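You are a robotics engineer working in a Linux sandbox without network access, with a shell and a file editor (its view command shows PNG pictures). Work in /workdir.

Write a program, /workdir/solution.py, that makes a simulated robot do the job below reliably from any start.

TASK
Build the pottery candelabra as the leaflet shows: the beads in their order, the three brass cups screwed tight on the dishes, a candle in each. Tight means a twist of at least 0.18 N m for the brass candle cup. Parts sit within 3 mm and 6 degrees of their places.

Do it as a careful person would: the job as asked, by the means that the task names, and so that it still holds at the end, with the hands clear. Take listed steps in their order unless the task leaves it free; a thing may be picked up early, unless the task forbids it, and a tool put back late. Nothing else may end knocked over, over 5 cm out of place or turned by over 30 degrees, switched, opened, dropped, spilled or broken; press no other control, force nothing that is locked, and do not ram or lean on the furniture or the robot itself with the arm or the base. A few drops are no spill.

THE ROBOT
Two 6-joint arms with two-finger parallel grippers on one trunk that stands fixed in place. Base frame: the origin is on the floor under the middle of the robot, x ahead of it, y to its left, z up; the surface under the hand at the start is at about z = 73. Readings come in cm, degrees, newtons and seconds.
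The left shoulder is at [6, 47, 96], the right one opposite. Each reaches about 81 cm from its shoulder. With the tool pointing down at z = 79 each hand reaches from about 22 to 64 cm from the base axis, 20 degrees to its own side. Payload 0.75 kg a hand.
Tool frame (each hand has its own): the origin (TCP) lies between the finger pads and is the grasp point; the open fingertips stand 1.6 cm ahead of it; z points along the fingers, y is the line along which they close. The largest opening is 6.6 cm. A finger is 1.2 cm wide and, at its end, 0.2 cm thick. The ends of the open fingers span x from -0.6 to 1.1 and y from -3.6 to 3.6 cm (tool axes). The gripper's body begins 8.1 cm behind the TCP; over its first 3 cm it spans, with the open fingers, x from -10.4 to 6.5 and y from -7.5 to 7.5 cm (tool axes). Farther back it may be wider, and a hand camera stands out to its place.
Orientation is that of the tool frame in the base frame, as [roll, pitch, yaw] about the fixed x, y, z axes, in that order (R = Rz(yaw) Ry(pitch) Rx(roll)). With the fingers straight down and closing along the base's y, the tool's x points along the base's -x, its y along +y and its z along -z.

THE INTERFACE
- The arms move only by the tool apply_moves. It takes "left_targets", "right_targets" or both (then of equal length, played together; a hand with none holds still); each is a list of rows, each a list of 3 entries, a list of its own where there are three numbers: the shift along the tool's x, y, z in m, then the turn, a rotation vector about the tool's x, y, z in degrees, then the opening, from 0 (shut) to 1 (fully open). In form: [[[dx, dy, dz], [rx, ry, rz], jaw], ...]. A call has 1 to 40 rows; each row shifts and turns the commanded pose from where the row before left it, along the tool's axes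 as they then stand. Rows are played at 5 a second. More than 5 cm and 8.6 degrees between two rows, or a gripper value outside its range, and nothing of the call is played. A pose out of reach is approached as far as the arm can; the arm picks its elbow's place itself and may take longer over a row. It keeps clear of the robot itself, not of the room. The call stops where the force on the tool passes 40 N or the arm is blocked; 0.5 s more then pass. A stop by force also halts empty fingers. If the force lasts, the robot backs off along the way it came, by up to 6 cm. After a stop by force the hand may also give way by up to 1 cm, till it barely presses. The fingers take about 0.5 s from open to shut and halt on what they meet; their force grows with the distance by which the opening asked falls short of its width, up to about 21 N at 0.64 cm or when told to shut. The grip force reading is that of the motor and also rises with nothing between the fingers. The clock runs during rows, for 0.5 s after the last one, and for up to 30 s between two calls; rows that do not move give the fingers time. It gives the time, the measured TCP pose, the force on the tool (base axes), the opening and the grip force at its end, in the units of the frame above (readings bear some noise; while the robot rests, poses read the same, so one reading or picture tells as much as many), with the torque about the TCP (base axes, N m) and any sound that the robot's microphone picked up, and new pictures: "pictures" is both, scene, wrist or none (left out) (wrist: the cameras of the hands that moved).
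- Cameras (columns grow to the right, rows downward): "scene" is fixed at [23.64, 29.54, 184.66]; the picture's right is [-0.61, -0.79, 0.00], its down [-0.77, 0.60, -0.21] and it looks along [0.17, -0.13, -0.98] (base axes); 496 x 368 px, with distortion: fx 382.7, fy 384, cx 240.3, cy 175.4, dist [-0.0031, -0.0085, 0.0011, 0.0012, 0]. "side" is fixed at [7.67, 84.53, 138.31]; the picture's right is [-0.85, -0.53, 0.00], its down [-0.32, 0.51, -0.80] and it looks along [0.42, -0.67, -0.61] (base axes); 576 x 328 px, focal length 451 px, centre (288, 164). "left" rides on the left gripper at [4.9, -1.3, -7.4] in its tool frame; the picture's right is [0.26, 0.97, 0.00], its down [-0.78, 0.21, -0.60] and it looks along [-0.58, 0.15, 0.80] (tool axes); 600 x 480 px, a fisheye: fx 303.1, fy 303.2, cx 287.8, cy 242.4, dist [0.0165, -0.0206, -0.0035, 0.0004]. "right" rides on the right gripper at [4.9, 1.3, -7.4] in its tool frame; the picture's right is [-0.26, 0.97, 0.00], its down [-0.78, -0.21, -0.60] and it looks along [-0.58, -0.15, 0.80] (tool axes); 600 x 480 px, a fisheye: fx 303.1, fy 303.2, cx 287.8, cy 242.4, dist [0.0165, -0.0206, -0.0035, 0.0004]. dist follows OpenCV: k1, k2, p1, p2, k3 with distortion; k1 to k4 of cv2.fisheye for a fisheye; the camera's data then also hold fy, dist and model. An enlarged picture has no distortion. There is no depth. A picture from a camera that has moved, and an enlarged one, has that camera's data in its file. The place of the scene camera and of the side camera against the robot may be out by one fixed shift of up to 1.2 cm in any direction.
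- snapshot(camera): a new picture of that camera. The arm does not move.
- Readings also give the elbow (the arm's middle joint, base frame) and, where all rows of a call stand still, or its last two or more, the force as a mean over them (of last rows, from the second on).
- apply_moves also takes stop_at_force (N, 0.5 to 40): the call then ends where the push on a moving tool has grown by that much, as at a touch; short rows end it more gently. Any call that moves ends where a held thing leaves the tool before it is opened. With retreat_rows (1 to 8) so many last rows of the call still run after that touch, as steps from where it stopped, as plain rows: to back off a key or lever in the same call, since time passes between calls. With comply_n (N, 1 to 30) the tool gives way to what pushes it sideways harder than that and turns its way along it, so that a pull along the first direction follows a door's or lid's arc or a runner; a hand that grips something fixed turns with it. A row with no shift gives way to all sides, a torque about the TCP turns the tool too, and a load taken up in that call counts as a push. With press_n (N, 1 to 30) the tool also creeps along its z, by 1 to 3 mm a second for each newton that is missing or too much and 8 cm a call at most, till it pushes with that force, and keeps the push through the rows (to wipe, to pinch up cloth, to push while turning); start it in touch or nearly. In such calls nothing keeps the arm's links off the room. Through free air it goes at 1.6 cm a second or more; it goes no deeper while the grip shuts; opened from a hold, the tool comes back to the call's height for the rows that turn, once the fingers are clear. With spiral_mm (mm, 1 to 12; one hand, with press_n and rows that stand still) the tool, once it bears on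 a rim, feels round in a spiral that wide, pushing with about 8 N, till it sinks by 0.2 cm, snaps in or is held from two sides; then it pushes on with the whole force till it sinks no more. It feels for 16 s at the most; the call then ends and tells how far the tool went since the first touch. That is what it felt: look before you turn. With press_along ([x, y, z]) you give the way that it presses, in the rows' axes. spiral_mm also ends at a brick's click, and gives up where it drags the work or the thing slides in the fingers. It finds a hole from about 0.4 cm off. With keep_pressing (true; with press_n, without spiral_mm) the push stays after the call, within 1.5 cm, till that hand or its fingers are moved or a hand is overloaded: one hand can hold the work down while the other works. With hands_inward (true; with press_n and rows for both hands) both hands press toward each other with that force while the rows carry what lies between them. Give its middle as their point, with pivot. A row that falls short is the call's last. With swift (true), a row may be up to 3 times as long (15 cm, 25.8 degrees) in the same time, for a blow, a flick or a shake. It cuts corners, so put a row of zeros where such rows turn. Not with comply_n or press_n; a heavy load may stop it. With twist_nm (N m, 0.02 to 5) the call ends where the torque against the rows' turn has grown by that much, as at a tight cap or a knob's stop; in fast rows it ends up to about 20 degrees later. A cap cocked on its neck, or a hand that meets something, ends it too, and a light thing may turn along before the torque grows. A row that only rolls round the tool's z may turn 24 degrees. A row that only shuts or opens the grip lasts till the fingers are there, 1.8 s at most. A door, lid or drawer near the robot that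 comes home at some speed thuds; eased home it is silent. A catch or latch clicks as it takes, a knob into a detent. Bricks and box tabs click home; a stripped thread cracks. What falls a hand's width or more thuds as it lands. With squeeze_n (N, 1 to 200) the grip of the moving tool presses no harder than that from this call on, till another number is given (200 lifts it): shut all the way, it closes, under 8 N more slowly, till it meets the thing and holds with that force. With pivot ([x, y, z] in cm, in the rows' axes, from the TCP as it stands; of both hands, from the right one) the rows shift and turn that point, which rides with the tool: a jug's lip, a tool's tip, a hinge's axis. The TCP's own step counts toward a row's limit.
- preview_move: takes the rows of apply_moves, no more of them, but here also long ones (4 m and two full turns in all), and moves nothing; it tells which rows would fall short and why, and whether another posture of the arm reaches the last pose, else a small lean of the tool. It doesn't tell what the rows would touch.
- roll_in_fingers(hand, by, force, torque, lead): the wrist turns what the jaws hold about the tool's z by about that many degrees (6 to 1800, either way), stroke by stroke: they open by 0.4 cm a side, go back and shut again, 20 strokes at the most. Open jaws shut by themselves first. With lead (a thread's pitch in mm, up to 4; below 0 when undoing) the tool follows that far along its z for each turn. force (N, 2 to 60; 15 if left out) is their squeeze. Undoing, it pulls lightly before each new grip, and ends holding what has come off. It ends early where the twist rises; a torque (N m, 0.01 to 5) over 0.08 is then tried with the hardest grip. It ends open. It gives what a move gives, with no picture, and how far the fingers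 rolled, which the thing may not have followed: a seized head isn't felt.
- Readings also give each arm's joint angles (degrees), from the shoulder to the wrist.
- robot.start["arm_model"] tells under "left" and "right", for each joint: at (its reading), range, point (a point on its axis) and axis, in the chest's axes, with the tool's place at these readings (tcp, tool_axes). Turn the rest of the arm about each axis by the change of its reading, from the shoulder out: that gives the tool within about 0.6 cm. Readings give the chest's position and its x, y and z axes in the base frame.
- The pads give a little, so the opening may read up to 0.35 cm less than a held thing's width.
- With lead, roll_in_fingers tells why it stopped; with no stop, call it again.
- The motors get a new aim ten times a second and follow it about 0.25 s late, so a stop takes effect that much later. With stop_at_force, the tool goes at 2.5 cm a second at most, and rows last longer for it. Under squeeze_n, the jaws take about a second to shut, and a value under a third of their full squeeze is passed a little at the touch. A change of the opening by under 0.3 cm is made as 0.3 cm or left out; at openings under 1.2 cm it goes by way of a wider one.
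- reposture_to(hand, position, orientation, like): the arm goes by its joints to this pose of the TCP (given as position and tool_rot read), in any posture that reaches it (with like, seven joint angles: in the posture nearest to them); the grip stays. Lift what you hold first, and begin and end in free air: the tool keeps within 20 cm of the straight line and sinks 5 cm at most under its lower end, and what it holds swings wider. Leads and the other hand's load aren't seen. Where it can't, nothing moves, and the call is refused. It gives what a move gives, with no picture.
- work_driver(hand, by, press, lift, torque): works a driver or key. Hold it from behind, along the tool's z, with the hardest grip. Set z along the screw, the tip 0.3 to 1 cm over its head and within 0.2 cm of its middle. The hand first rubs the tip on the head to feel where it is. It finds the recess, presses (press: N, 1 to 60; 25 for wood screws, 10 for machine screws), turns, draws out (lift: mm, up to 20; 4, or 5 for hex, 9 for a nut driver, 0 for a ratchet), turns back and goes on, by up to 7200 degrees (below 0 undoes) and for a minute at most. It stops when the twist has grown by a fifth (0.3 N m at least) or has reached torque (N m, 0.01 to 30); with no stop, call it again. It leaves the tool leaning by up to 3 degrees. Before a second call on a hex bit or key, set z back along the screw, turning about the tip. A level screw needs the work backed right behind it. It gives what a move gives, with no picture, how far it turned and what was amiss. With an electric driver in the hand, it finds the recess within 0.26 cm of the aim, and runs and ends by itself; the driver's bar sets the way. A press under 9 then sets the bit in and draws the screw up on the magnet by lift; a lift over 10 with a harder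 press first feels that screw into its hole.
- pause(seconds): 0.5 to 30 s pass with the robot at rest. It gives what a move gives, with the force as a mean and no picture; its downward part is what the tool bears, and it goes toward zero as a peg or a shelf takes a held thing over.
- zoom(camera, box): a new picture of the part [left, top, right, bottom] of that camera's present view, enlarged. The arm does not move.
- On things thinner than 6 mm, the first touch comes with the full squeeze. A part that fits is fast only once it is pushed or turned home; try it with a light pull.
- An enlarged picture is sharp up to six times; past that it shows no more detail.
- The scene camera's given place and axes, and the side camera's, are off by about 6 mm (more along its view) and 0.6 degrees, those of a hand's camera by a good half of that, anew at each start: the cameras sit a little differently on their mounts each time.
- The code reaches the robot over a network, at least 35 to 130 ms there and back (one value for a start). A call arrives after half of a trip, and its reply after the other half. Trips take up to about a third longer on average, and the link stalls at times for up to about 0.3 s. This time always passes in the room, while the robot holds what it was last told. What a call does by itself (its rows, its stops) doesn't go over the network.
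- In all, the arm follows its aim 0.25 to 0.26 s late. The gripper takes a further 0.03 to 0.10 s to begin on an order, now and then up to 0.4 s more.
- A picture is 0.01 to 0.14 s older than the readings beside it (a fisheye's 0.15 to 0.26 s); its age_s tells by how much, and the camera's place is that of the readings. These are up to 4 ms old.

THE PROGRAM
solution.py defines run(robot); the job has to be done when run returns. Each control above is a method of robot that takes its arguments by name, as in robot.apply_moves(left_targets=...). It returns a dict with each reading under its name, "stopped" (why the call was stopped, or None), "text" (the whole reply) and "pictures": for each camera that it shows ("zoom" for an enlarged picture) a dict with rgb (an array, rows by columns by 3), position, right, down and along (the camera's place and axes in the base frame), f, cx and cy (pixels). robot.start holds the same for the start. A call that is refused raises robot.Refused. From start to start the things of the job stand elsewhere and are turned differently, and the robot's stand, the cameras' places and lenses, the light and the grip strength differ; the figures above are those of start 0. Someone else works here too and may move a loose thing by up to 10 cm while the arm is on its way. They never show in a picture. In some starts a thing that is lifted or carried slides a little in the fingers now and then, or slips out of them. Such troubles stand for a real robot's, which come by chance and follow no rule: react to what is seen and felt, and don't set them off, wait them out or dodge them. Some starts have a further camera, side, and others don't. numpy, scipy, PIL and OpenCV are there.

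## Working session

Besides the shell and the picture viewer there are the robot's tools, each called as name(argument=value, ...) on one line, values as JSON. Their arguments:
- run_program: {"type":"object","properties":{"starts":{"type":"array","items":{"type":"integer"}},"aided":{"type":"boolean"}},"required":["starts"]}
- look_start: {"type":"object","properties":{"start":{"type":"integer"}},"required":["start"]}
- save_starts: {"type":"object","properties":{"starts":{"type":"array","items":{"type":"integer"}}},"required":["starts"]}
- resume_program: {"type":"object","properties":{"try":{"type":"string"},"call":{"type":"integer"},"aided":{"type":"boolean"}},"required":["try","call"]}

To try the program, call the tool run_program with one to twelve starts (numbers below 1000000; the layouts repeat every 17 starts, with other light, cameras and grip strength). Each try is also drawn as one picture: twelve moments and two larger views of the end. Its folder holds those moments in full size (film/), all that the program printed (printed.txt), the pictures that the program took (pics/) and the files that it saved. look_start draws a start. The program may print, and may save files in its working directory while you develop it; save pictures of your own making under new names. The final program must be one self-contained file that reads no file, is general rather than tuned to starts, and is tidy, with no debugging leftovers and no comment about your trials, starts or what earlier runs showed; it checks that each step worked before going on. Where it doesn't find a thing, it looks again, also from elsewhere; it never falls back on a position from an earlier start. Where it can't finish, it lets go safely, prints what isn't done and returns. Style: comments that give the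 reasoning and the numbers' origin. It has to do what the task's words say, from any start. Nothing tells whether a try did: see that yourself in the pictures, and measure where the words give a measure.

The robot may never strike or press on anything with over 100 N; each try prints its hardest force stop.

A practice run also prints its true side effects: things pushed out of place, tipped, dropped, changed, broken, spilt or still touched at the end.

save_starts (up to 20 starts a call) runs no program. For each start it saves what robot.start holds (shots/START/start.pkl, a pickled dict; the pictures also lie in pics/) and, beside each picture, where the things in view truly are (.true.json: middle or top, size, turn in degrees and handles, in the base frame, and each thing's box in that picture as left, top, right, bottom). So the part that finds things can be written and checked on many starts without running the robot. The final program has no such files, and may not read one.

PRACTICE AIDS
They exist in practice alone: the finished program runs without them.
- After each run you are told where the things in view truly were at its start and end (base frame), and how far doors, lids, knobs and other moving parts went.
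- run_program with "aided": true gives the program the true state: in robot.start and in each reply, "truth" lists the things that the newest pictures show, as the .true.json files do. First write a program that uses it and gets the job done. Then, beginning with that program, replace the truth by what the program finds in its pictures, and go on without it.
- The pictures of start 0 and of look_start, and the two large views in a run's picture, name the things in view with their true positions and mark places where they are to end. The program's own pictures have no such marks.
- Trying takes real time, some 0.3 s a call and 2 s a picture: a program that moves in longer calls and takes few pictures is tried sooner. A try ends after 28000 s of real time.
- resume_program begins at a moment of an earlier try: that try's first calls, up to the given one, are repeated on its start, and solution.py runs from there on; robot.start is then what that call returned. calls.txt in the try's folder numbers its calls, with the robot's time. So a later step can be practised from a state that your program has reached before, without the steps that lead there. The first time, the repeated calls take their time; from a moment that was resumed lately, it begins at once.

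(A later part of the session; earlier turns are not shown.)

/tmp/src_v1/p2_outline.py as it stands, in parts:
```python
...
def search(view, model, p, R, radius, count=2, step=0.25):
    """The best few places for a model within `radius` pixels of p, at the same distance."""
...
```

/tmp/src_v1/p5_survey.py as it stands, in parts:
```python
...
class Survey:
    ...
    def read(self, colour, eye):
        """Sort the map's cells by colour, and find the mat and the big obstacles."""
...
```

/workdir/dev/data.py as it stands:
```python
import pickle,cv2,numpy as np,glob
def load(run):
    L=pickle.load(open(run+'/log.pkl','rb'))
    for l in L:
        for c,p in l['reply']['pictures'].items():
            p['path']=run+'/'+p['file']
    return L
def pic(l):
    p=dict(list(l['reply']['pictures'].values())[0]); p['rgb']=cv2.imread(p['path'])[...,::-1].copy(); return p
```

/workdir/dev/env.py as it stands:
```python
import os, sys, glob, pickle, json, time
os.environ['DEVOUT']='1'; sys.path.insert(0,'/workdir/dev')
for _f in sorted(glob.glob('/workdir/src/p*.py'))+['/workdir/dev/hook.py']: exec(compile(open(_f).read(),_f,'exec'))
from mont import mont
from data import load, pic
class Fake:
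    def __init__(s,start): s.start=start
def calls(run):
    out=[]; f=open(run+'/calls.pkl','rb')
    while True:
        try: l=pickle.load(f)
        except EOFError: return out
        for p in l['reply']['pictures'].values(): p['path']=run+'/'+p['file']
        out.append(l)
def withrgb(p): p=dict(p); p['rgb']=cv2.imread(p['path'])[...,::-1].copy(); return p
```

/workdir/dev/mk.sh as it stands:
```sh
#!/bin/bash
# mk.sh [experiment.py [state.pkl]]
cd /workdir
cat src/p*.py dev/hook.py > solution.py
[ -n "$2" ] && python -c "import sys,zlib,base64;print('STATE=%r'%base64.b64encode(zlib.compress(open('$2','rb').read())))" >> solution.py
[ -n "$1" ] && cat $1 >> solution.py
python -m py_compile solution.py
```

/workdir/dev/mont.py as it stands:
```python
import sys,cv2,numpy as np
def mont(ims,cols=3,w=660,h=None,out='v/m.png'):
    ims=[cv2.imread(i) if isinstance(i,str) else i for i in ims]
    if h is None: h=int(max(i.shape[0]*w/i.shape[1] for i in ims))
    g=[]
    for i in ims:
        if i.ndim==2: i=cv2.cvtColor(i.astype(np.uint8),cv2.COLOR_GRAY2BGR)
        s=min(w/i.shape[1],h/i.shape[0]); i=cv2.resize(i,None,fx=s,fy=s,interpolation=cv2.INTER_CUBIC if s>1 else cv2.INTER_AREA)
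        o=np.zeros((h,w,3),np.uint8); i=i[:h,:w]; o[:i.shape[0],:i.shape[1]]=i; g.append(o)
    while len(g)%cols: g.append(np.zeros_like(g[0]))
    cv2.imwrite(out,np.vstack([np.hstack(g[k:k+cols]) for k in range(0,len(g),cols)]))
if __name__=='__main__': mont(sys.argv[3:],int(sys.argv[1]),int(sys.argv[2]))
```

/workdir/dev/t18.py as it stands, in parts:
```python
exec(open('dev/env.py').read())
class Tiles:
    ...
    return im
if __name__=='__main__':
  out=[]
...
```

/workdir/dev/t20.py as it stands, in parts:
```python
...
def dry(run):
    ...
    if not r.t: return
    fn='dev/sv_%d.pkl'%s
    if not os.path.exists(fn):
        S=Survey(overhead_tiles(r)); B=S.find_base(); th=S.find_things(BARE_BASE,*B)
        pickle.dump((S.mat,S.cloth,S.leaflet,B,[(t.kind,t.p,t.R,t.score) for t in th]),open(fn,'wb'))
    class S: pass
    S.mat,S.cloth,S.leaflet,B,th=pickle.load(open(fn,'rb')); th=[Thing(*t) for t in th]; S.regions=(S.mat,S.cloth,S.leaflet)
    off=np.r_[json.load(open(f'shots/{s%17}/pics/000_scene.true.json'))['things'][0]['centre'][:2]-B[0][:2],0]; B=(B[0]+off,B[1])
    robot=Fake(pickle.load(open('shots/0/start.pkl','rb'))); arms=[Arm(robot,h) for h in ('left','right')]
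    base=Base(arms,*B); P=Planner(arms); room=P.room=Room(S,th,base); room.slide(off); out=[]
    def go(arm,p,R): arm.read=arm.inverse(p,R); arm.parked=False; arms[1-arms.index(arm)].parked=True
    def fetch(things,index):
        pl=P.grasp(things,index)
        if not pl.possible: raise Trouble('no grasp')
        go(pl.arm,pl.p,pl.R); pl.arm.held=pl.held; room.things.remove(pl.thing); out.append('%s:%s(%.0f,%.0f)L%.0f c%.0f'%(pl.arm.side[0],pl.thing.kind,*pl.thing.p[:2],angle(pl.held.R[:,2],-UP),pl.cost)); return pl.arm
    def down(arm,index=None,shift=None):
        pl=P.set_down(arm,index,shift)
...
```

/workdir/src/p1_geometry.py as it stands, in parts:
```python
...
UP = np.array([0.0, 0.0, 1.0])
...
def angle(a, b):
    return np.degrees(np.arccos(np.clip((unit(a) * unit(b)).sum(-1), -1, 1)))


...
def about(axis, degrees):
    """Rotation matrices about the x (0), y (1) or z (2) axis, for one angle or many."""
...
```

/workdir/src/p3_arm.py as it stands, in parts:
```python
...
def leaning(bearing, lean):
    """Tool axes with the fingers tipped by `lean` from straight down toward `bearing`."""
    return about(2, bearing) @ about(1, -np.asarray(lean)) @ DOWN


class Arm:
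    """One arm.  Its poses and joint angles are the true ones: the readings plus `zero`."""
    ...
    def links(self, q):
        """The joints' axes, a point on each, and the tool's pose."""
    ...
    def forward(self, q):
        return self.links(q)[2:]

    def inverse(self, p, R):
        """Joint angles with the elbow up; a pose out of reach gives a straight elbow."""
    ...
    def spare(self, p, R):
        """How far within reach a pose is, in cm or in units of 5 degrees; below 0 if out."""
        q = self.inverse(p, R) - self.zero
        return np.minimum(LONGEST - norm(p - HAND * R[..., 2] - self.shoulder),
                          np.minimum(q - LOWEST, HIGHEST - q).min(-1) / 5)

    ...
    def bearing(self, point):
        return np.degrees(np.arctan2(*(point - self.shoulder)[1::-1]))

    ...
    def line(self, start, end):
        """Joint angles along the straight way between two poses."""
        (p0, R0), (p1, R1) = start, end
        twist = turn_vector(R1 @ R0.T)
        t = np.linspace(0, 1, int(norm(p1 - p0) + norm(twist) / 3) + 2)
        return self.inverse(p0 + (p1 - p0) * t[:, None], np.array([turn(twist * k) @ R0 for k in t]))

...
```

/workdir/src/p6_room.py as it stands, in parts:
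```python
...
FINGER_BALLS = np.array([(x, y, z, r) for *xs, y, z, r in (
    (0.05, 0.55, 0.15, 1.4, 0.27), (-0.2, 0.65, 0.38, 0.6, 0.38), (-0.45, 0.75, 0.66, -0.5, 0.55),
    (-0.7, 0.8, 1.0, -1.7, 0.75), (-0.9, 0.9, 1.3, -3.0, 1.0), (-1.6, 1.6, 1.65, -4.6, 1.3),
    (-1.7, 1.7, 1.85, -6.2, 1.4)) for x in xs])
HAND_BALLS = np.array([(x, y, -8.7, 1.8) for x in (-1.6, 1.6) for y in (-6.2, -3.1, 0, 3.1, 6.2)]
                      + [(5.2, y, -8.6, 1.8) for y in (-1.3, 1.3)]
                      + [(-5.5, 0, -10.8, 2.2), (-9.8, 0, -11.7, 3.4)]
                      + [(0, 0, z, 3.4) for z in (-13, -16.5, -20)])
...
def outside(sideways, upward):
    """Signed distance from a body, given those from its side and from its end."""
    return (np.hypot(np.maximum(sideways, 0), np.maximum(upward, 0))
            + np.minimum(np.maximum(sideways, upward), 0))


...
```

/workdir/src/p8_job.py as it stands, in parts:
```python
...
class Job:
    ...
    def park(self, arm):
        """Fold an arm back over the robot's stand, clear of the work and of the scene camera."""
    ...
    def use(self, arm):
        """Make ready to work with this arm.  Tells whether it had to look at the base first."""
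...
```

```bash
cd /workdir && cat > dev/x3.py <<'E'
def run(robot):
    import pickle, re
    job = Job(robot); rng = np.random.default_rng(1); out = []
    for arm in job.arms: job.park(arm)
    for n in range(900):
        arm = job.arms[n % 3 == 2]
        for _ in range(1000):
            p = np.array([rng.uniform(30, 38), rng.uniform(-28, 28), rng.uniform(74, 104)])
            R = leaning(arm.bearing(p - [8, 0, 0]) + rng.uniform(-60, 60) * (rng.random() < .5), rng.uniform(0, 55) * (rng.random() < .7)) @ about(2, rng.uniform(-160, 160) * (rng.random() < .6))
            way = p - np.outer(np.arange(40) * 0.6, [1, 0, 0])
            if arm.spare(way, np.broadcast_to(R, (40, 3, 3)))[:25].min() > 0: break
        p0, R0 = arm.forward(arm.aim)
        rows = [[(R0.T @ (p - p0) / 100).tolist(), (np.degrees(cv2.Rodrigues(R0.T @ R)[0][:, 0])).tolist(), 1.0]] + [[(R.T @ [-0.006, 0, 0]).tolist(), [0, 0, 0], 1.0]] * 39
        try: r = robot.preview_move(**{arm.side + '_targets': rows}); t = r['text']
        except robot.Refused as e: t = 'REFUSED ' + str(e)
        if n < 4: print(t, r.keys())
        out.append((arm.side, p, R, t))
    pickle.dump(out, open('body.pkl', 'wb'))
E
bash dev/mk.sh dev/x3.py
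```

```text
(no output)
```

run_program(starts=[0])

```text
start 0: the program ran to its end; ended at 83 s after 902 calls; force stops 0; side effects: none; picture: runs/023_start0/film.png
truly, at the start (base frame, cm): candelabra base middle [36.3, 5.6, 80.0], turned 51.0 degrees; diamond bead middle [47.7, 29.6, 75.1], turned 99.0 degrees; ball bead middle [32.9, -24.7, 74.6], turned -77.0 degrees; disc bead middle [50.6, 41.4, 74.6], turned -59.0 degrees; drip dish middle [50.5, -17.6, 74.5], turned 66.0 degrees; beeswax candle middle [58.6, 22.0, 77.3], turned 146.0 degrees; ball bead middle [32.8, 42.3, 74.6], turned -167.0 degrees; disc bead middle [59.6, -8.9, 74.6], turned 114.0 degrees; barrel bead middle [47.5, 49.1, 76.4], turned 17.0 degrees; drip dish middle [60.5, -23.5, 74.5], turned -90.0 degrees; beeswax candle middle [59.4, 13.3, 77.3], turned -156.0 degrees; diamond bead middle [58.1, -35.3, 74.2], turned 105.0 degrees; ball bead middle [68.5, 19.8, 75.5], turned -30.0 degrees; disc bead middle [24.0, -13.5, 73.7], turned -58.0 degrees; drip dish middle [68.5, 48.9, 74.5], turned -1.0 degrees; beeswax candle middle [59.8, 32.5, 77.3], turned 62.0 degrees
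truly, at the end (base frame, cm): candelabra base middle [36.3, 5.6, 80.0], turned 51.0 degrees; diamond bead middle [47.7, 29.6, 75.1], turned 99.0 degrees; ball bead middle [32.9, -24.7, 74.6], turned -77.0 degrees; disc bead middle [50.6, 41.4, 74.6], turned -59.0 degrees; drip dish middle [50.5, -17.6, 74.5], turned 66.0 degrees; beeswax candle middle [58.6, 22.0, 77.3], turned 146.0 degrees; ball bead middle [32.8, 42.3, 74.6], turned -167.0 degrees; disc bead middle [59.6, -8.9, 74.6], turned 114.0 degrees; barrel bead middle [47.5, 49.1, 76.4], turned 17.0 degrees; drip dish middle [60.5, -23.5, 74.5], turned -90.0 degrees; beeswax candle middle [59.4, 13.3, 77.3], turned -156.0 degrees; diamond bead middle [58.1, -35.3, 74.2], turned 105.0 degrees; ball bead middle [68.5, 19.8, 75.5], turned -30.0 degrees; disc bead middle [24.0, -13.5, 73.7], turned -58.0 degrees; drip dish middle [68.5, 48.9, 74.5], turned -1.0 degrees; beeswax candle middle [59.8, 32.5, 77.3], turned 62.0 degrees
left hand would fall short: row 20, 21, 22, 23, 24, 25, 26, 27, 28, 29, 30, 31, 32, 33, 34, 35, 36, 37, 38, 39, 40 (row 20: the arm would meet the robot's body; short by 0.9 cm and 0.0 degrees; no clear posture reaches the last pose from here) dict_keys(['stopped', 'text', 'left hand would fall short', 'pictures'])
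every row is in reach dict_keys(['stopped', 'text', 'every row is in reach', 'pictures'])
every row is in reach dict_keys(['stopped', 'text', 'every row is in reach', 'pictures'])
every row is in reach dict_keys(['stopped', 'text', 'every row is in reach', 'pictures'])
```

```bash
cd /workdir && cat > dev/t22.py <<'E'
exec(open('dev/env.py').read())
import re, collections
robot=Fake(pickle.load(open('shots/0/start.pkl','rb'))); arms={h:Arm(robot,h) for h in ('left','right')}
D=pickle.load(open('runs/023_start0/body.pkl','rb'))
print(collections.Counter(re.sub(r'[\d.]+','',re.sub(r'(\d+, )+','',d[3]))[:110] for d in D).most_common(8))
rec=[]
for side,p,R,t in D:
    m=re.search(r"\(row (\d+): the arm would meet the robot's body; short by ([\d.]+)",t)
    if m and int(m[1])>1:
        k=int(m[1])-1; arm=arms[side]; pe=p-[0.6*k-float(m[2]),0,0]
        q=arm.inverse(pe,R); _,J,_,_=arm.links(q)
        rec.append((side,pe,R,q,J[2],J[4],float(m[2])))
print(len(rec))
if __name__=='__main__':
  for r in rec[:50]: print(r[0][0],r[1],'q',r[3].round(0),'elbow',r[4].round(0),'wrist',r[5].round(1),r[6])
E
python dev/t22.py
```

```text
[('every row is in reach', 546), ("left hand would fall short: row  (row : the arm would meet the robot's body; short by  cm and  degrees; no cle", 208), ("right hand would fall short: row  (row : the arm would meet the robot's body; short by  cm and  degrees; no cl", 113), ('left hand would fall short: row  (row : joint  at its end ( is at the shoulder); short by  cm and  degrees; an', 16), ('left hand would fall short: row  (row : joint  at its end ( is at the shoulder); short by  cm and  degrees; no', 12), ('right hand would fall short: row  (row : the arm would meet the other arm; short by  cm and  degrees; another ', 2), ('right hand would fall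 short: row  (row : joint  at its end ( is at the shoulder); short by  cm and  degrees; a', 2), ('left hand would fall short: row  (row : the arm would meet the other arm; short by  cm and  degrees; another p', 1)]
318
l [23.59 25.23 78.32] q [ 51.  13. 136.  -0.  31.  87.] elbow [ 14.  37. 124.] wrist [23.6 25.2 98.3] 0.9
l [22.46 18.79 82.46] q [ 60.  12. 125.  -0.  44. 119.] elbow [ 12.  37. 124.] wrist [ 22.5  18.8 102.4] 0.5
l [20.85 15.96 82.85] q [ 64.  14. 121.  -0.  46.  39.] elbow [ 12.  35. 124.] wrist [ 20.8  16.  102.8] 0.6
l [15.98  7.92 85.43] q [  76.   19.  106.   -0.   54. -139.] elbow [ 10.  32. 122.] wrist [ 15.8   8.2 105.4] 0.5
r [23.79 -3.2  80.28] q [ 68.  36.  88.   0.  56. -44.] elbow [ 14. -26. 117.] wrist [ 23.8  -3.2 100.3] 0.4
l [22.9  15.83 81.54] q [ 62.  17. 119.  -0.  44.   2.] elbow [ 13.  34. 123.] wrist [ 22.9  15.8 101.5] 0.8
r [ 21.84 -12.53  78.02] q [ 70.  24. 117. -17.  36.  81.] elbow [ 12. -30. 121.] wrist [ 18.2 -12.7  97.7] 0.5
l [ 23.2  -13.42  81.93] q [ 69.  45.  77.  42.  27. -95.] elbow [ 15.  23. 113.] wrist [24.7 -0.5 97.1] 0.4
r [ 24.48 -10.27  74.64] q [ 63.  34. 106.   0.  40.  47.] elbow [ 16. -28. 118.] wrist [ 24.5 -10.3  94.6] 0.6
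l [24.41 -1.91 76.76] q [69. 48. 72. -0. 60. -2.] elbow [ 15.  22. 112.] wrist [24.4 -1.9 96.7] 0.7
r [21.3   0.85 83.11] q [ 79.  31.  92. -23.  46.  68.] elbow [ 10. -27. 118.] wrist [ 14.9  -2.1 101.8] 0.8
r [24.05  4.12 77.95] q [ 71.  50.  64.   0.  65. 116.] elbow [ 15. -22. 110.] wrist [24.   4.1 97.9] 0.4
l [24.03 23.27 78.72] q [ 61.  10. 144. -51.  15. -50.] elbow [ 11.  37. 125.] wrist [17.8 25.9 97.5] 0.5
l [ 23.36 -18.76  83.33] q [ 76.  50.  69. -12.  13.  14.] elbow [ 12.  21. 111.] wrist [18.8 -4.5 96.6] 0.4
l [24.36 12.8  77.92] q [ 62.  26. 112.  -0.  42.   3.] elbow [ 15.  30. 120.] wrist [24.4 12.8 97.9] 0.9
l [21.84 -0.19 80.19] q [  72.   30.  102.   -4.   27. -129.] elbow [ 12.  28. 119.] wrist [19.   6.4 98.8] 0.7
l [22.42 12.3  75.06] q [  43.   35.  126.   88.   46. -155.] elbow [ 22.  32. 117.] wrist [29.3 25.4 88.5] 0.7
l [21.14 20.27 85.12] q [ 62.   1. 134.  -3.  37. -33.] elbow [  9.  41. 126.] wrist [ 19.3  22.5 104.9] 0.5
r [26.64 -7.42 74.48] q [ 63.  34. 109.  -2.  24. -48.] elbow [ 16. -28. 118.] wrist [ 24.2 -11.4  93.9] 0.5
l [21.07 10.52 84.17] q [ 69.  12. 122.  -4.  29. -75.] elbow [ 10.  36. 124.] wrist [ 18.3  15.6 103.3] 0.5
r [ 24.65 -21.34  80.48] q [ 55.   7. 141.  -8.  13.   8.] elbow [ 12. -39. 125.] wrist [ 20.5 -26.1  99.4] 0.4
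l [21.97 20.38 83.08] q [ 60.   3. 138.  -3.  25. -78.] elbow [ 10.  41. 126.] wrist [ 19.2  24.3 102.5] 0.4
l [21.38  4.27 84.9 ] q [ 70.  28.  92.  -0.  60. -28.] elbow [ 13.  29. 120.] wrist [ 21.4   4.3 104.9] 0.8
r [23.11  5.89 80.28] q [  62.   38.  100.   89.   29. -118.] elbow [ 17. -26. 116.] wrist [26.3 -8.8 93.4] 0.6
r [ 24.04 -26.8   75.17] q [ 48.  18. 138.   0.  24.   6.] elbow [ 16. -36. 123.] wrist [ 24.  -26.8  95.1] 0.3
l [24.75 16.21 80.01] q [ 60.  14. 132.  -7.  17. 110.] elbow [ 13.  36. 124.] wrist [21.1 21.  99. ] 0.5
l [21.47 -2.12 84.56] q [ 73.  38.  74.  -0.  67. 131.] elbow [ 13.  25. 116.] wrist [ 21.3  -1.8 104.5] 0.9
r [25.18 -2.5  74.27] q [ 67.  44.  85.   0.  51. 131.] elbow [ 16. -24. 113.] wrist [25.2 -2.5 94.2] 0.8
r [ 25.44 -14.92  74.44] q [ 59.  30. 115.   0.  35. -12.] elbow [ 16. -30. 119.] wrist [ 25.4 -15.   94.4] 0.4
l [23.66 25.74 79.99] q [ 50.   9. 136.  -0.  34. -71.] elbow [ 13.  39. 125.] wrist [ 23.7  25.7 100. ] 0.4
l [23.58  6.09 80.26] q [67. 31. 96. -0. 52.  4.] elbow [ 14.  28. 119.] wrist [ 23.6   6.1 100.2] 0.7
r [22.84  6.45 80.36] q [ 64.  38.  94.  58.  28. -86.] elbow [ 16. -26. 116.] wrist [25.7 -5.8 95.8] 0.6
l [26.08 26.89 78.44] q [ 49.   8. 148. -43.   9. -43.] elbow [ 13.  39. 125.] wrist [20.6 30.1 97.4] 0.4
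r [23.58  1.59 74.28] q [  64.   42.   95.   36.   28. -103.] elbow [ 17. -25. 114.] wrist [25.8 -6.6 92.4] 0.4
l [23.56  5.07 78.89] q [ 62.  29. 106.  23.  34. -64.] elbow [ 15.  29. 119.] wrist [25.4 10.9 97.9] 0.5
l [23.61  3.06 78.5 ] q [68. 38. 88. -0. 54. 31.] elbow [ 15.  26. 116.] wrist [23.6  3.1 98.5] 0.6
r [22.36 -3.6  82.81] q [69. 31. 90.  0. 59.  3.] elbow [ 13. -28. 118.] wrist [ 22.4  -3.6 102.8] 0.9
l [21.57 21.97 83.84] q [ 58.   5. 131.  -0.  44.  10.] elbow [ 11.  40. 125.] wrist [ 21.6  22.  103.8] 0.4
l [24.36 19.86 78.16] q [ 56.  19. 126.  -0.  36. -57.] elbow [ 15.  34. 123.] wrist [24.4 19.9 98.1] 0.8
l [21.46 20.7  84.24] q [ 62.  -4. 147. -19.  13.  28.] elbow [  8.  43. 126.] wrist [ 16.3  27.4 102.4] 0.9
l [24.32 -1.3  76.43] q [69. 47. 74. -0. 59.  7.] elbow [ 15.  23. 112.] wrist [24.3 -1.3 96.4] 0.7
r [ 24.2  -16.03  77.11] q [ 60.  24. 119.   0.  37. -21.] elbow [ 15. -32. 121.] wrist [ 24.2 -16.   97.1] 0.5
l [ 18.26 -10.92  86.23] q [79. 36. 80. -5. 35. 77.] elbow [ 10.  25. 117.] wrist [ 15.5  -1.5 103.6] 0.4
r [22.63 -8.33 82.53] q [ 70.  24. 105.  -9.  49. 163.] elbow [ 12. -30. 121.] wrist [ 20.1  -8.4 102.3] 0.6
l [23.02 -1.89 81.92] q [71. 35. 85. -1. 48.  2.] elbow [ 13.  26. 117.] wrist [ 21.7   1.6 101.5] 0.4
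r [24.36  9.07 80.65] q [ 77.  46.  71. -23.  46.  56.] elbow [ 12. -22. 112.] wrist [17.4  4.2 98.7] 0.4
r [ 23.41 -24.04  77.39] q [ 53.  13. 139.  -1.  22. -98.] elbow [ 14. -37. 124.] wrist [ 22.1 -25.6  97.3] 0.7
l [ 24.08 -19.85  76.93] q [74. 60. 58.  9. 18. 86.] elbow [ 14.  19. 106.] wrist [21.2 -6.3 91.4] 0.8
r [23.23 10.89 82.71] q [73. 41. 78.  0. 31. -1.] elbow [ 13. -24. 115.] wrist [ 20.5   1.4 100.1] 0.7
l [20.24 -5.47 84.82] q [ 75.  43.  64.   1.  71. -69.] elbow [ 13.  23. 114.] wrist [ 20.3  -4.7 104.8] 0.9
```

```bash
cd /workdir && cat > /tmp/a.py <<'E'
__name__='x'
exec(open('dev/t22.py').read())
import matplotlib; matplotlib.use('Agg'); import matplotlib.pyplot as plt
f,ax=plt.subplots(2,4,figsize=(18,10))
P=np.array([r[1] for r in rec]); Z=np.array([r[2][:,2] for r in rec]); lean=angle(Z,-UP)
for a,d in zip(ax.flat,(-1.6,0,3,6,9,12,16,20)):
    X=P-d*Z; a.scatter(X[:,0],X[:,2],c=lean,s=8); a.set_title(str(d)); a.set_aspect('equal'); a.grid()
plt.savefig('v/m.png',dpi=75)
E
python /tmp/a.py 2>&1 | tail -2
```

```text
    ^^^^^^^^^^^^^^^^^
ModuleNotFoundError: No module named 'matplotlib'
```

```bash
cd /workdir && cat > /tmp/a.py <<'E'
__name__='x'
exec(open('dev/t22.py').read())
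P=np.array([r[1] for r in rec]); Z=np.array([r[2][:,2] for r in rec]); lean=angle(Z,-UP)
ims=[]
for d in (-1.6,0,3,6,9,12,16,20):
    X=P-d*Z; im=np.full((520,400,3),255,np.uint8)
    for x in range(10,36,5): cv2.line(im,((x-8)*14,0),((x-8)*14,520),(200,200,200)); cv2.putText(im,str(x),((x-8)*14,515),0,.4,(0,0,0))
    for z in range(70,110,5): cv2.line(im,(0,(108-z)*14),(400,(108-z)*14),(200,200,200)); cv2.putText(im,str(z),(0,(108-z)*14),0,.4,(0,0,0))
    for p,l in zip(X,lean): cv2.circle(im,(int((p[0]-8)*14),int((108-p[2])*14)),2,(int(255-l*4.5),0,int(l*4.5)),-1)
    cv2.putText(im,'d=%g'%d,(300,30),0,.7,(0,0,0)); ims.append(im)
mont(ims,4,400)
E
python /tmp/a.py 2>&1 | tail -2
```

```text
[('every row is in reach', 546), ("left hand would fall short: row  (row : the arm would meet the robot's body; short by  cm and  degrees; no cle", 208), ("right hand would fall short: row  (row : the arm would meet the robot's body; short by  cm and  degrees; no cl", 113), ('left hand would fall short: row  (row : joint  at its end ( is at the shoulder); short by  cm and  degrees; an', 16), ('left hand would fall short: row  (row : joint  at its end ( is at the shoulder); short by  cm and  degrees; no', 12), ('right hand would fall short: row  (row : the arm would meet the other arm; short by  cm and  degrees; another ', 2), ('right hand would fall short: row  (row : joint  at its end ( is at the shoulder); short by  cm and  degrees; a', 2), ('left hand would fall short: row  (row : the arm would meet the other arm; short by  cm and  degrees; another p', 1)]
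318
```

View /workdir/v/m.png

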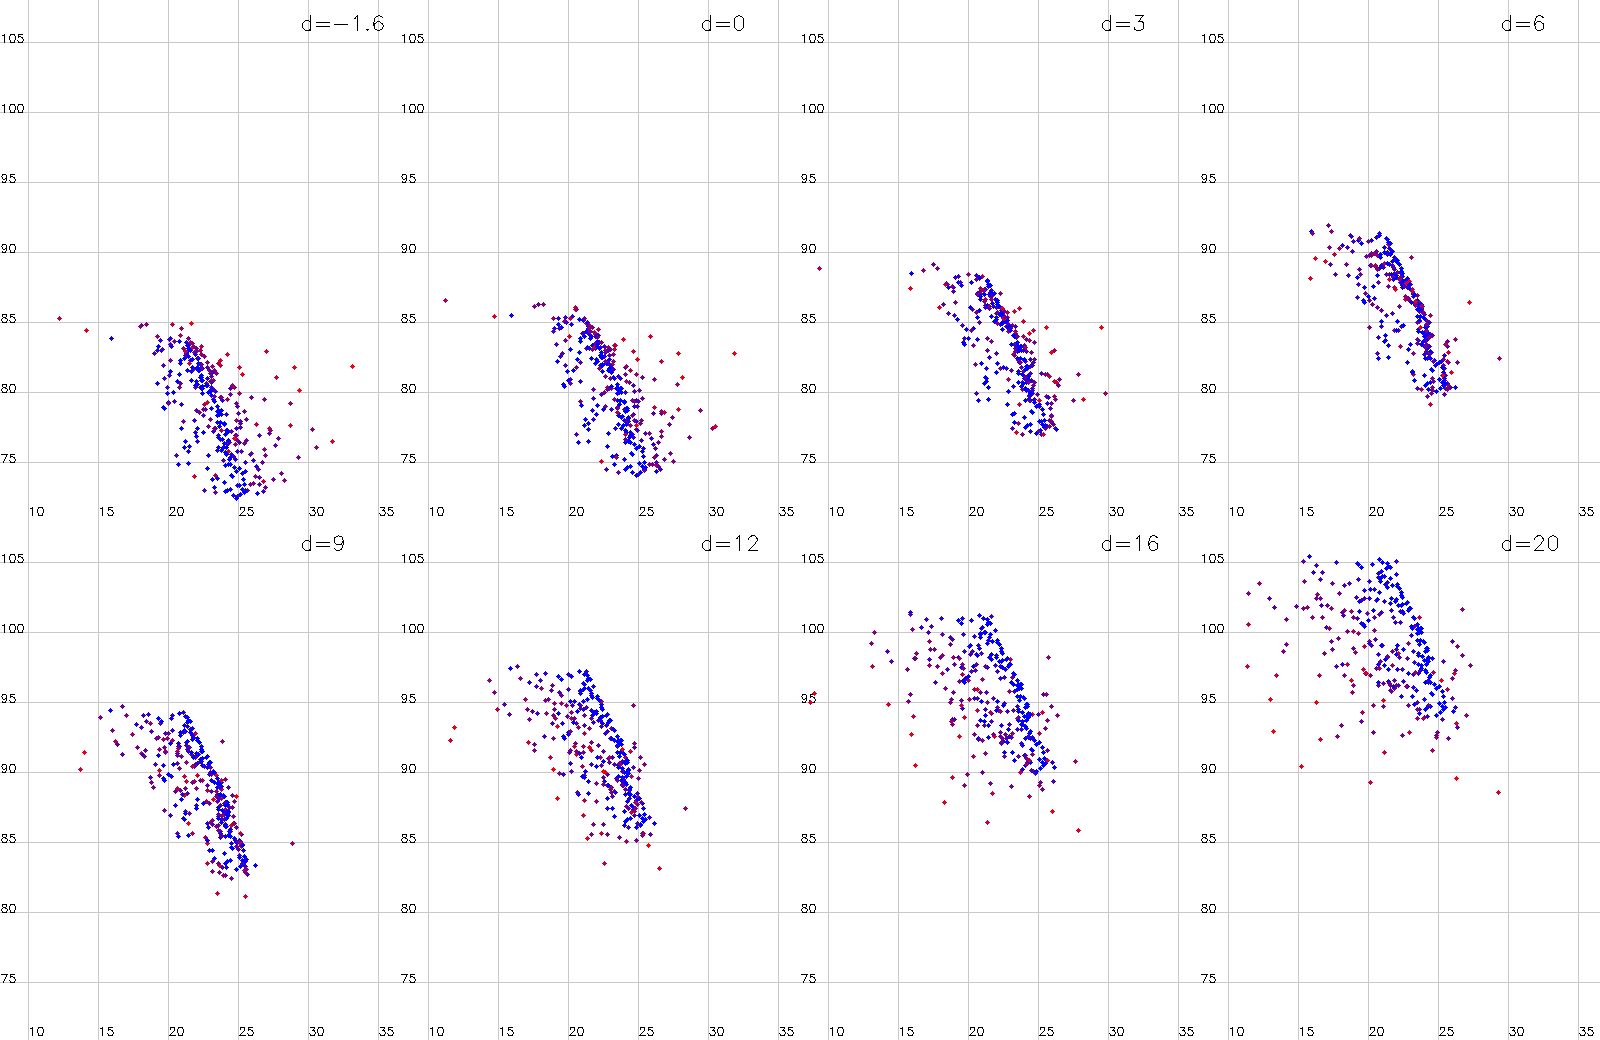

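```bash
cd /workdir && cat > /tmp/a.py <<'E'
__name__='x'
exec(open('dev/t22.py').read())
from scipy.optimize import least_squares
P=np.array([r[1] for r in rec]); RR=np.array([r[2] for r in rec])
def gap(balls,x0,z0):
    X=P[:,None]+np.einsum('nij,kj->nki',RR,balls[:,:3])
    return outside(X[...,0]-x0,X[...,2]-z0)-balls[:,3]
f=FINGER_BALLS+[0,3.3,0,0]; mine=np.vstack([f,f*[1,-1,1,1],HAND_BALLS])
r=least_squares(lambda v:gap(mine,v[0],v[1]).min(1)-v[2],[17,78,2],loss='soft_l1'); g=gap(mine,*r.x[:2]).min(1); print(r.x,np.percentile(g,[0,1,10,50,90,99,100]))
rng=np.random.default_rng(0); res=[]
for k in (2,3,4):
  bestr=None
  for t in range(25):
    b0=np.c_[rng.normal(0,4,k),rng.normal(0,3,k),rng.uniform(-13,0,k),rng.uniform(3,7,k)]
    r=least_squares(lambda v:gap(v[2:].reshape(-1,4),v[0],v[1]).min(1),np.r_[17,78,b0.ravel()],loss='soft_l1',f_scale=.3,max_nfev=60)
    if bestr is None or r.cost<bestr.cost: bestr=r
  r=bestr; print(k,r.x[:2],r.x[2:].reshape(-1,4),np.percentile(r.fun,[0,1,10,50,90,99,100]),np.bincount(gap(r.x[2:].reshape(-1,4),*r.x[:2]).argmin(1)))
E
python /tmp/a.py 2>&1 | tail -14
```

```text
[('every row is in reach', 546), ("left hand would fall short: row  (row : the arm would meet the robot's body; short by  cm and  degrees; no cle", 208), ("right hand would fall short: row  (row : the arm would meet the robot's body; short by  cm and  degrees; no cl", 113), ('left hand would fall short: row  (row : joint  at its end ( is at the shoulder); short by  cm and  degrees; an', 16), ('left hand would fall short: row  (row : joint  at its end ( is at the shoulder); short by  cm and  degrees; no', 12), ('right hand would fall short: row  (row : the arm would meet the other arm; short by  cm and  degrees; another ', 2), ('right hand would fall short: row  (row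 : joint  at its end ( is at the shoulder); short by  cm and  degrees; a', 2), ('left hand would fall short: row  (row : the arm would meet the other arm; short by  cm and  degrees; another p', 1)]
318
[18.08 84.34 -0.66] [-2.44 -1.84 -1.1  -0.59 -0.35 -0.24 -0.2 ]
2 [ 6.75 78.46] [[ 0.07  3.81 -5.51 15.3 ]
 [ 0.24 -2.97 -5.84 15.97]] [-3.89 -2.13 -0.75  0.02  0.96  2.35  7.34] [124 194]
3 [ 9.78 78.72] [[ 0.25 -3.58 -2.17 11.25]
 [ 0.01 -2.64 -9.32 14.13]
 [ 0.02  3.86 -4.61 12.18]] [-1.93 -1.51 -0.58 -0.01  0.65  1.66  6.11] [122  70 126]
4 [13.48 80.76] [[ 0.17  3.36 -1.79  7.  ]
 [-0.04 -4.19 -8.09  8.31]
 [ 0.17 -3.44 -2.82  7.53]
 [ 0.21  2.37 -9.31 10.2 ]] [-1.87 -1.29 -0.52 -0.    0.59  1.6   5.86] [ 66  48 124  80]
```

```bash
cd /workdir && cat > /tmp/a.py <<'E'
exec(open('dev/env.py').read())
fs=[sorted(glob.glob('runs/022_start3/ov_*survey*'))[-1],sorted(glob.glob('runs/022_start5/ov_*survey*'))[-1],'runs/022_start0/'+[os.path.basename(f) for f in sorted(glob.glob('runs/022_start0/ov_*survey*'))][4],sorted(glob.glob('runs/022_start4/ov_*survey*'))[-1]]
print(fs)
mont([cv2.imread(f) for f in fs],2,800)
E
python /tmp/a.py; grep -v "  follow" runs/022_start0/debug.txt | grep -v "    thread" | awk -F'[][ ]' '($2>=92 && $2<=120) || ($2>=218 && $2<=325)' | cut -c1-250
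```

```text
['runs/022_start3/ov_0827_survey.jpg', 'runs/022_start5/ov_0815_survey.jpg', 'runs/022_start0/ov_0281_survey.jpg', 'runs/022_start4/ov_0691_survey.jpg']
[93 163s] locate ball 0.86 len 22 [68.63 20.01 75.34] [ 0.05 -0.26 -0.15] axis [ 0.   -0.02  1.  ] [0.86 0.74 0.7  0.69 0.68 0.66]
[93 163s] grasp left ball [68.63 20.01 75.34] cost -1.7 lean 35 [ 19.67  63.87  47.72  20.19  38.17 -36.5 ]
[94 166s] near 0.81 [-0.05 -0.    0.1 ]
[95 167s] settle 0.01
[97 169s] settle 0.12
[98 169s] at grasp [-0.09 -0.06  0.02]
[99 171s] gap 3.64 20.8
[100 172s] in hand ball 0.74 [0.16 0.03 0.92] [-0.05  0.03  0.  ] turn [ 0.14 -0.52 -0.1 ] gap 3.64
[100 172s] mount cost 1.5 lean 35 [ 68.73  38.18  99.23 -59.71  34.6   99.14]
[101 175s] stopped stopped in row 8 (left hand): the held thing left the tool; the commanded pose is now the measured one
[101 175s] TROUBLE stopped in row 8 (left hand): the held thing left the tool
[115 183s] base in map 0.75 51
[115 183s] survey [32.7   3.1  74.98] ['dish 68 49 0.85', 'dish 51 -18 0.85', 'dish 61 -23 0.85', 'disc 24 -14 0.85', 'disc 51 42 0.81', 'ball 65 17 0.81', 'cup 60 -15 0.81', 'barrel 47 49 0.80', 'cup 69 37 0.80', 'ball 33 42 0.79', 'ball 33 -25 0.79
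[115 183s] grasp right ball [ 33.14 -24.86  74.58] cost 3.7 lean 30 [  26.8    36.57  105.68   24.87   61.42 -149.01]
[116 195s] sight right score 0.79 len 173 doubt 1.52 [ 0.03  0.01 -0.14 -0.37  0.2  -0.15]
[116 195s] offset [1.5  0.06 0.  ] base [33.98  3.51 75.25] [-0.05 -2.5  49.84]
[116 195s] grasp right ball [ 33.14 -24.86  74.58] cost 2.7 lean 40 [  23.85   42.     99.65   28.44   71.52 -152.63]
[117 200s] locate ball 0.77 len 22 [ 32.73 -24.59  74.25] [-0.41  0.27 -0.33] axis [-0.04  0.03  1.  ] [0.77 0.67 0.63 0.61 0.6  0.59]
[117 200s] grasp right ball [ 32.73 -24.59  74.25] cost 3.3 lean 35 [  23.77   34.64  112.49   35.98   54.27 -143.14]
[118 203s] near 0.80 [0.1  0.06 0.09]
[119 204s] settle 0.07
[120 205s] settle 0.05
[219 365s] sight right score 0.76 len 101 doubt 0.35 [-0.06 -0.02  0.04  0.    0.06 -0.16]
[219 365s] top disc 0.72 len 24 [ 0.08 -0.02  0.04] tilt 1.4
[219 365s] checkpoint
[219 365s] ===== put a disc on rod 1
[219 365s] grasp right disc [ 24.31 -13.33  73.89] cost 1.1 lean 15 [ 63.02  25.56 124.75 -11.35  15.27  22.13]
[220 370s] locate disc 0.70 len 25 [ 24.3  -13.31  73.6 ] [-0.01  0.02 -0.29] axis [0.   0.01 1.  ] [0.7  0.66 0.49 0.49 0.49 0.47]
[220 370s] grasp right disc [ 24.3  -13.31  73.6 ] cost 1.4 lean 15 [ 63.09  26.23 124.11 -11.15  15.96  21.93]
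[221 372s] near 0.75 [-0.04 -0.05 -0.09]
[226 376s] settle 0.58
[231 381s] settle 1.19
[232 382s] at grasp [-1.2   0.07  5.91]
[233 384s] gap 0.0 16.7
[234 385s] TROUBLE the fingers did not get hold of the disc
[245 389s] base in map 0.66 51
[245 389s] survey [32.7   3.1  74.98] ['disc 24 -13 0.85', 'dish 61 -23 0.85', 'dish 69 49 0.85', 'dish 51 -17 0.83', 'cup 60 -15 0.82', 'disc 51 42 0.81', 'barrel 48 50 0.81', 'cup 69 37 0.79', 'cup 47 -38 0.75', 'candle 60 33 0.74', 'candle 60 14 0
[245 389s] grasp left disc [50.76 41.85 74.45] cost 3.0 lean 15 [  2.91  32.89 107.06  17.44  28.6  -48.17]
[246 401s] sight left score 0.78 len 202 doubt 1.52 [-0.03  0.09 -0.01 -0.23  0.02 -0.13]
[246 401s] offset [1.59 0.34 0.  ] base [34.06  3.46 75.36] [-0.03 -2.53 49.78]
[246 401s] grasp left disc [50.76 41.85 74.45] cost 1.9 lean 15 [  2.91  32.89 107.06  17.44  28.6  -48.17]
[247 407s] locate disc 0.88 len 25 [50.66 41.7  74.53] [-0.09 -0.16  0.08] axis [ 0.03 -0.01  1.  ] [0.88 0.88 0.85 0.84 0.83 0.83]
[247 407s] grasp left disc [50.66 41.7  74.53] cost 2.2 lean 15 [  2.31  33.91 104.35  18.36  33.86 -58.96]
[248 410s] near 0.91 [-0.03 -0.02  0.01]
[249 411s] settle 0.06
[250 412s] settle 0.16
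[251 413s] at grasp [ 0.03 -0.04 -0.03]
[252 414s] gap 4.84 20.8
[253 416s] in hand disc 0.92 [0.39 0.01 1.16] [ 0.06  0.01 -0.01] turn [-0.23 -0.23  0.07] gap 4.84
[253 416s] mount cost 0.9 lean 15 [ 63.9   44.06  68.3   11.59  60.54 -58.74]
[254 421s] in hand disc 0.89 [0.41 0.01 1.14] [ 0.01  0.01 -0.01] turn [ 0.15  0.34 -0.05] gap 4.84
[254 421s] sight left score 0.81 len 61 doubt 0.23 [-0.03 -0.05 -0.04 -0.12 -0.11 -0.02]
[255 423s] in hand disc 0.88 [0.4  0.01 1.15] [-0.    0.01  0.  ] turn [ 0.31 -0.29 -0.08] gap 4.84
[255 423s] sight left score 0.88 len 51 doubt 0.18 [ 0.01 -0.02 -0.02 -0.06 -0.03  0.07]
[262 429s] entered True
[263 430s] down [-0.06  0.07 -2.33] -2.75 [0.1, 0.5, 1.1]
[266 434s] sight left score 0.85 len 25 doubt 0.35 [-0.17 -0.23 -0.02 -0.    0.08  0.19]
[266 434s] top disc 0.76 len 25 [ 0.09  0.01 -0.08] tilt 0.9
[266 434s] checkpoint
[266 434s] ===== put a disc on rod 3
[266 434s] grasp right disc [ 24.2  -13.56  73.68] cost 3.1 lean 30 [ 76.66  30.42 122.35 -59.68  34.06 127.82]
[269 443s] locate disc 0.56 len 21 [ 33.42 -11.56  75.11] [9.22 2.   1.43] axis [0.45 0.   0.89] [0.56 0.54 0.27 0.24 0.22 0.22]
[269 443s] grasp right disc [ 33.42 -11.56  75.11] cost 1.1 lean 35 [ 49.67  31.01 109.1   11.69  26.16  17.81]
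[270 447s] locate disc 0.37 len 21 [28.11 -7.44 74.46] [-5.32  4.12 -0.65] axis [ 0.18 -0.43  0.88] [0.37 0.37 0.37 0.37 0.36 0.32]
[270 447s] TROUBLE the disc is not where it was seen
[281 451s] base in map 0.65 48
[281 451s] survey [32.7   3.5  74.98] ['disc 24 -14 0.86', 'dish 51 -18 0.85', 'dish 61 -23 0.85', 'dish 68 49 0.85', 'cup 60 -15 0.81', 'barrel 47 49 0.80', 'cup 69 37 0.79', 'cup 47 -38 0.75', 'candle 60 33 0.74', 'candle 60 14 0.72', 'candle 51 27
[281 451s] grasp right disc [ 24.2  -13.56  73.68] cost 4.2 lean 35 [  43.23   33.68  118.18   57.12   43.05 -136.32]
[282 463s] sight right score 0.78 len 153 doubt 1.52 [ 0.18  0.25 -0.01  0.52 -0.22  0.07]
[282 463s] offset [1.49 0.18 0.  ] base [34.09  3.48 75.32] [ 0.28 -2.98 50.03]
[282 463s] grasp right disc [ 24.2  -13.56  73.68] cost 3.3 lean 35 [ 79.48  35.66 113.26 -49.13  48.69 137.12]
[283 469s] locate disc 0.22 len 24 [ 32.02 -13.52  75.28] [7.82 0.04 1.6 ] axis [-0.11 -0.17  0.98] [0.22 0.21 0.21 0.21 0.2  0.2 ]
[283 469s] TROUBLE the disc is not where it was seen
[294 474s] base in map 0.65 48
[294 474s] survey [32.7   3.5  74.98] ['disc 24 -14 0.86', 'dish 68 49 0.85', 'dish 61 -23 0.85', 'dish 51 -18 0.84', 'cup 60 -15 0.82', 'barrel 47 49 0.80', 'cup 69 37 0.80', 'cup 47 -38 0.74', 'candle 60 33 0.74', 'candle 60 14 0.72', 'candle 51 27
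[295 486s] sight left score 0.77 len 198 doubt 1.52 [-0.03  0.02  0.06 -0.29  0.3  -0.13]
[295 486s] offset [1.49 0.18 0.  ] base [34.07  3.51 75.38] [ 0.13 -2.57 49.91]
[296 490s] look around ['cup 71 38 0.74', 'cup 60 -15 0.73', 'dish 51 -18 0.72', 'candle 53 27 0.70', 'candle 62 33 0.67', 'dish 69 49 0.50']
[299 501s] look around ['cup 47 -38 0.74', 'disc 24 -13 0.55', 'candle 61 15 0.49', 'cup 60 -24 0.46', 'diamond 62 -45 0.45']
[302 512s] look around ['cup 69 37 0.83', 'barrel 48 50 0.78', 'dish 69 49 0.70', 'candle 60 33 0.67', 'candle 51 27 0.52', 'disc 37 82 0.44']
[305 524s] look around ['cup 47 -38 0.72', 'dish 61 -23 0.58', 'cup 27 -56 0.55']
[308 537s] look around ['barrel 47 49 0.76', 'candle 52 25 0.46', 'candle 60 33 0.43']
[311 549s] look around ['dish 61 -23 0.62', 'cup 47 -38 0.47', 'cup 36 -77 0.45', 'cup 42 -77 0.45', 'dish 55 -78 0.44']
[311 549s] grasp right disc [ 24.2  -13.56  73.67] cost 12.4 lean 35 [  43.41   35.66  113.27   49.13   48.68 -137.12]
[312 562s] locate disc 0.56 len 24 [ 24.34 -13.55  73.7 ] [0.14 0.01 0.03] axis [0.04 0.07 1.  ] [0.56 0.55 0.53 0.52 0.51 0.46]
[312 562s] grasp right disc [ 24.34 -13.55  73.7 ] cost 11.4 lean 30 [  46.86   31.13  118.94   50.1    36.84 -116.06]
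[313 565s] near 0.73 [-0.16  0.14 -0.12]
[314 566s] settle 0.10
[315 566s] settle 0.06
[316 567s] at grasp [-0.    0.07  0.26]
[317 568s] gap 4.93 21.3
[318 570s] in hand disc 0.85 [ 0.29 -0.03  1.42] [-0.01 -0.03 -0.05] turn [ 1.7   0.2  -0.93] gap 4.93
[318 570s] mount cost 3.0 lean 29 [ 55.09  57.49  44.93  18.26  51.55 -33.05]
[319 574s] in hand disc 0.77 [ 0.35 -0.02  1.34] [ 0.06 -0.02 -0.08] turn [ 0.55  0.26 -0.28] gap 4.93
[319 574s] sight right score 0.67 len 65 doubt 0.26 [-0.01 -0.11  0.06 -0.07 -0.05 -0.01]
[320 576s] in hand disc 0.78 [ 0.35 -0.02  1.35] [ 0.   -0.02  0.01] turn [ 0.07 -0.28 -0.07] gap 4.93
[320 576s] sight right score 0.67 len 61 doubt 0.18 [-0.01 -0.06  0.03 -0.07 -0.1   0.09]
```

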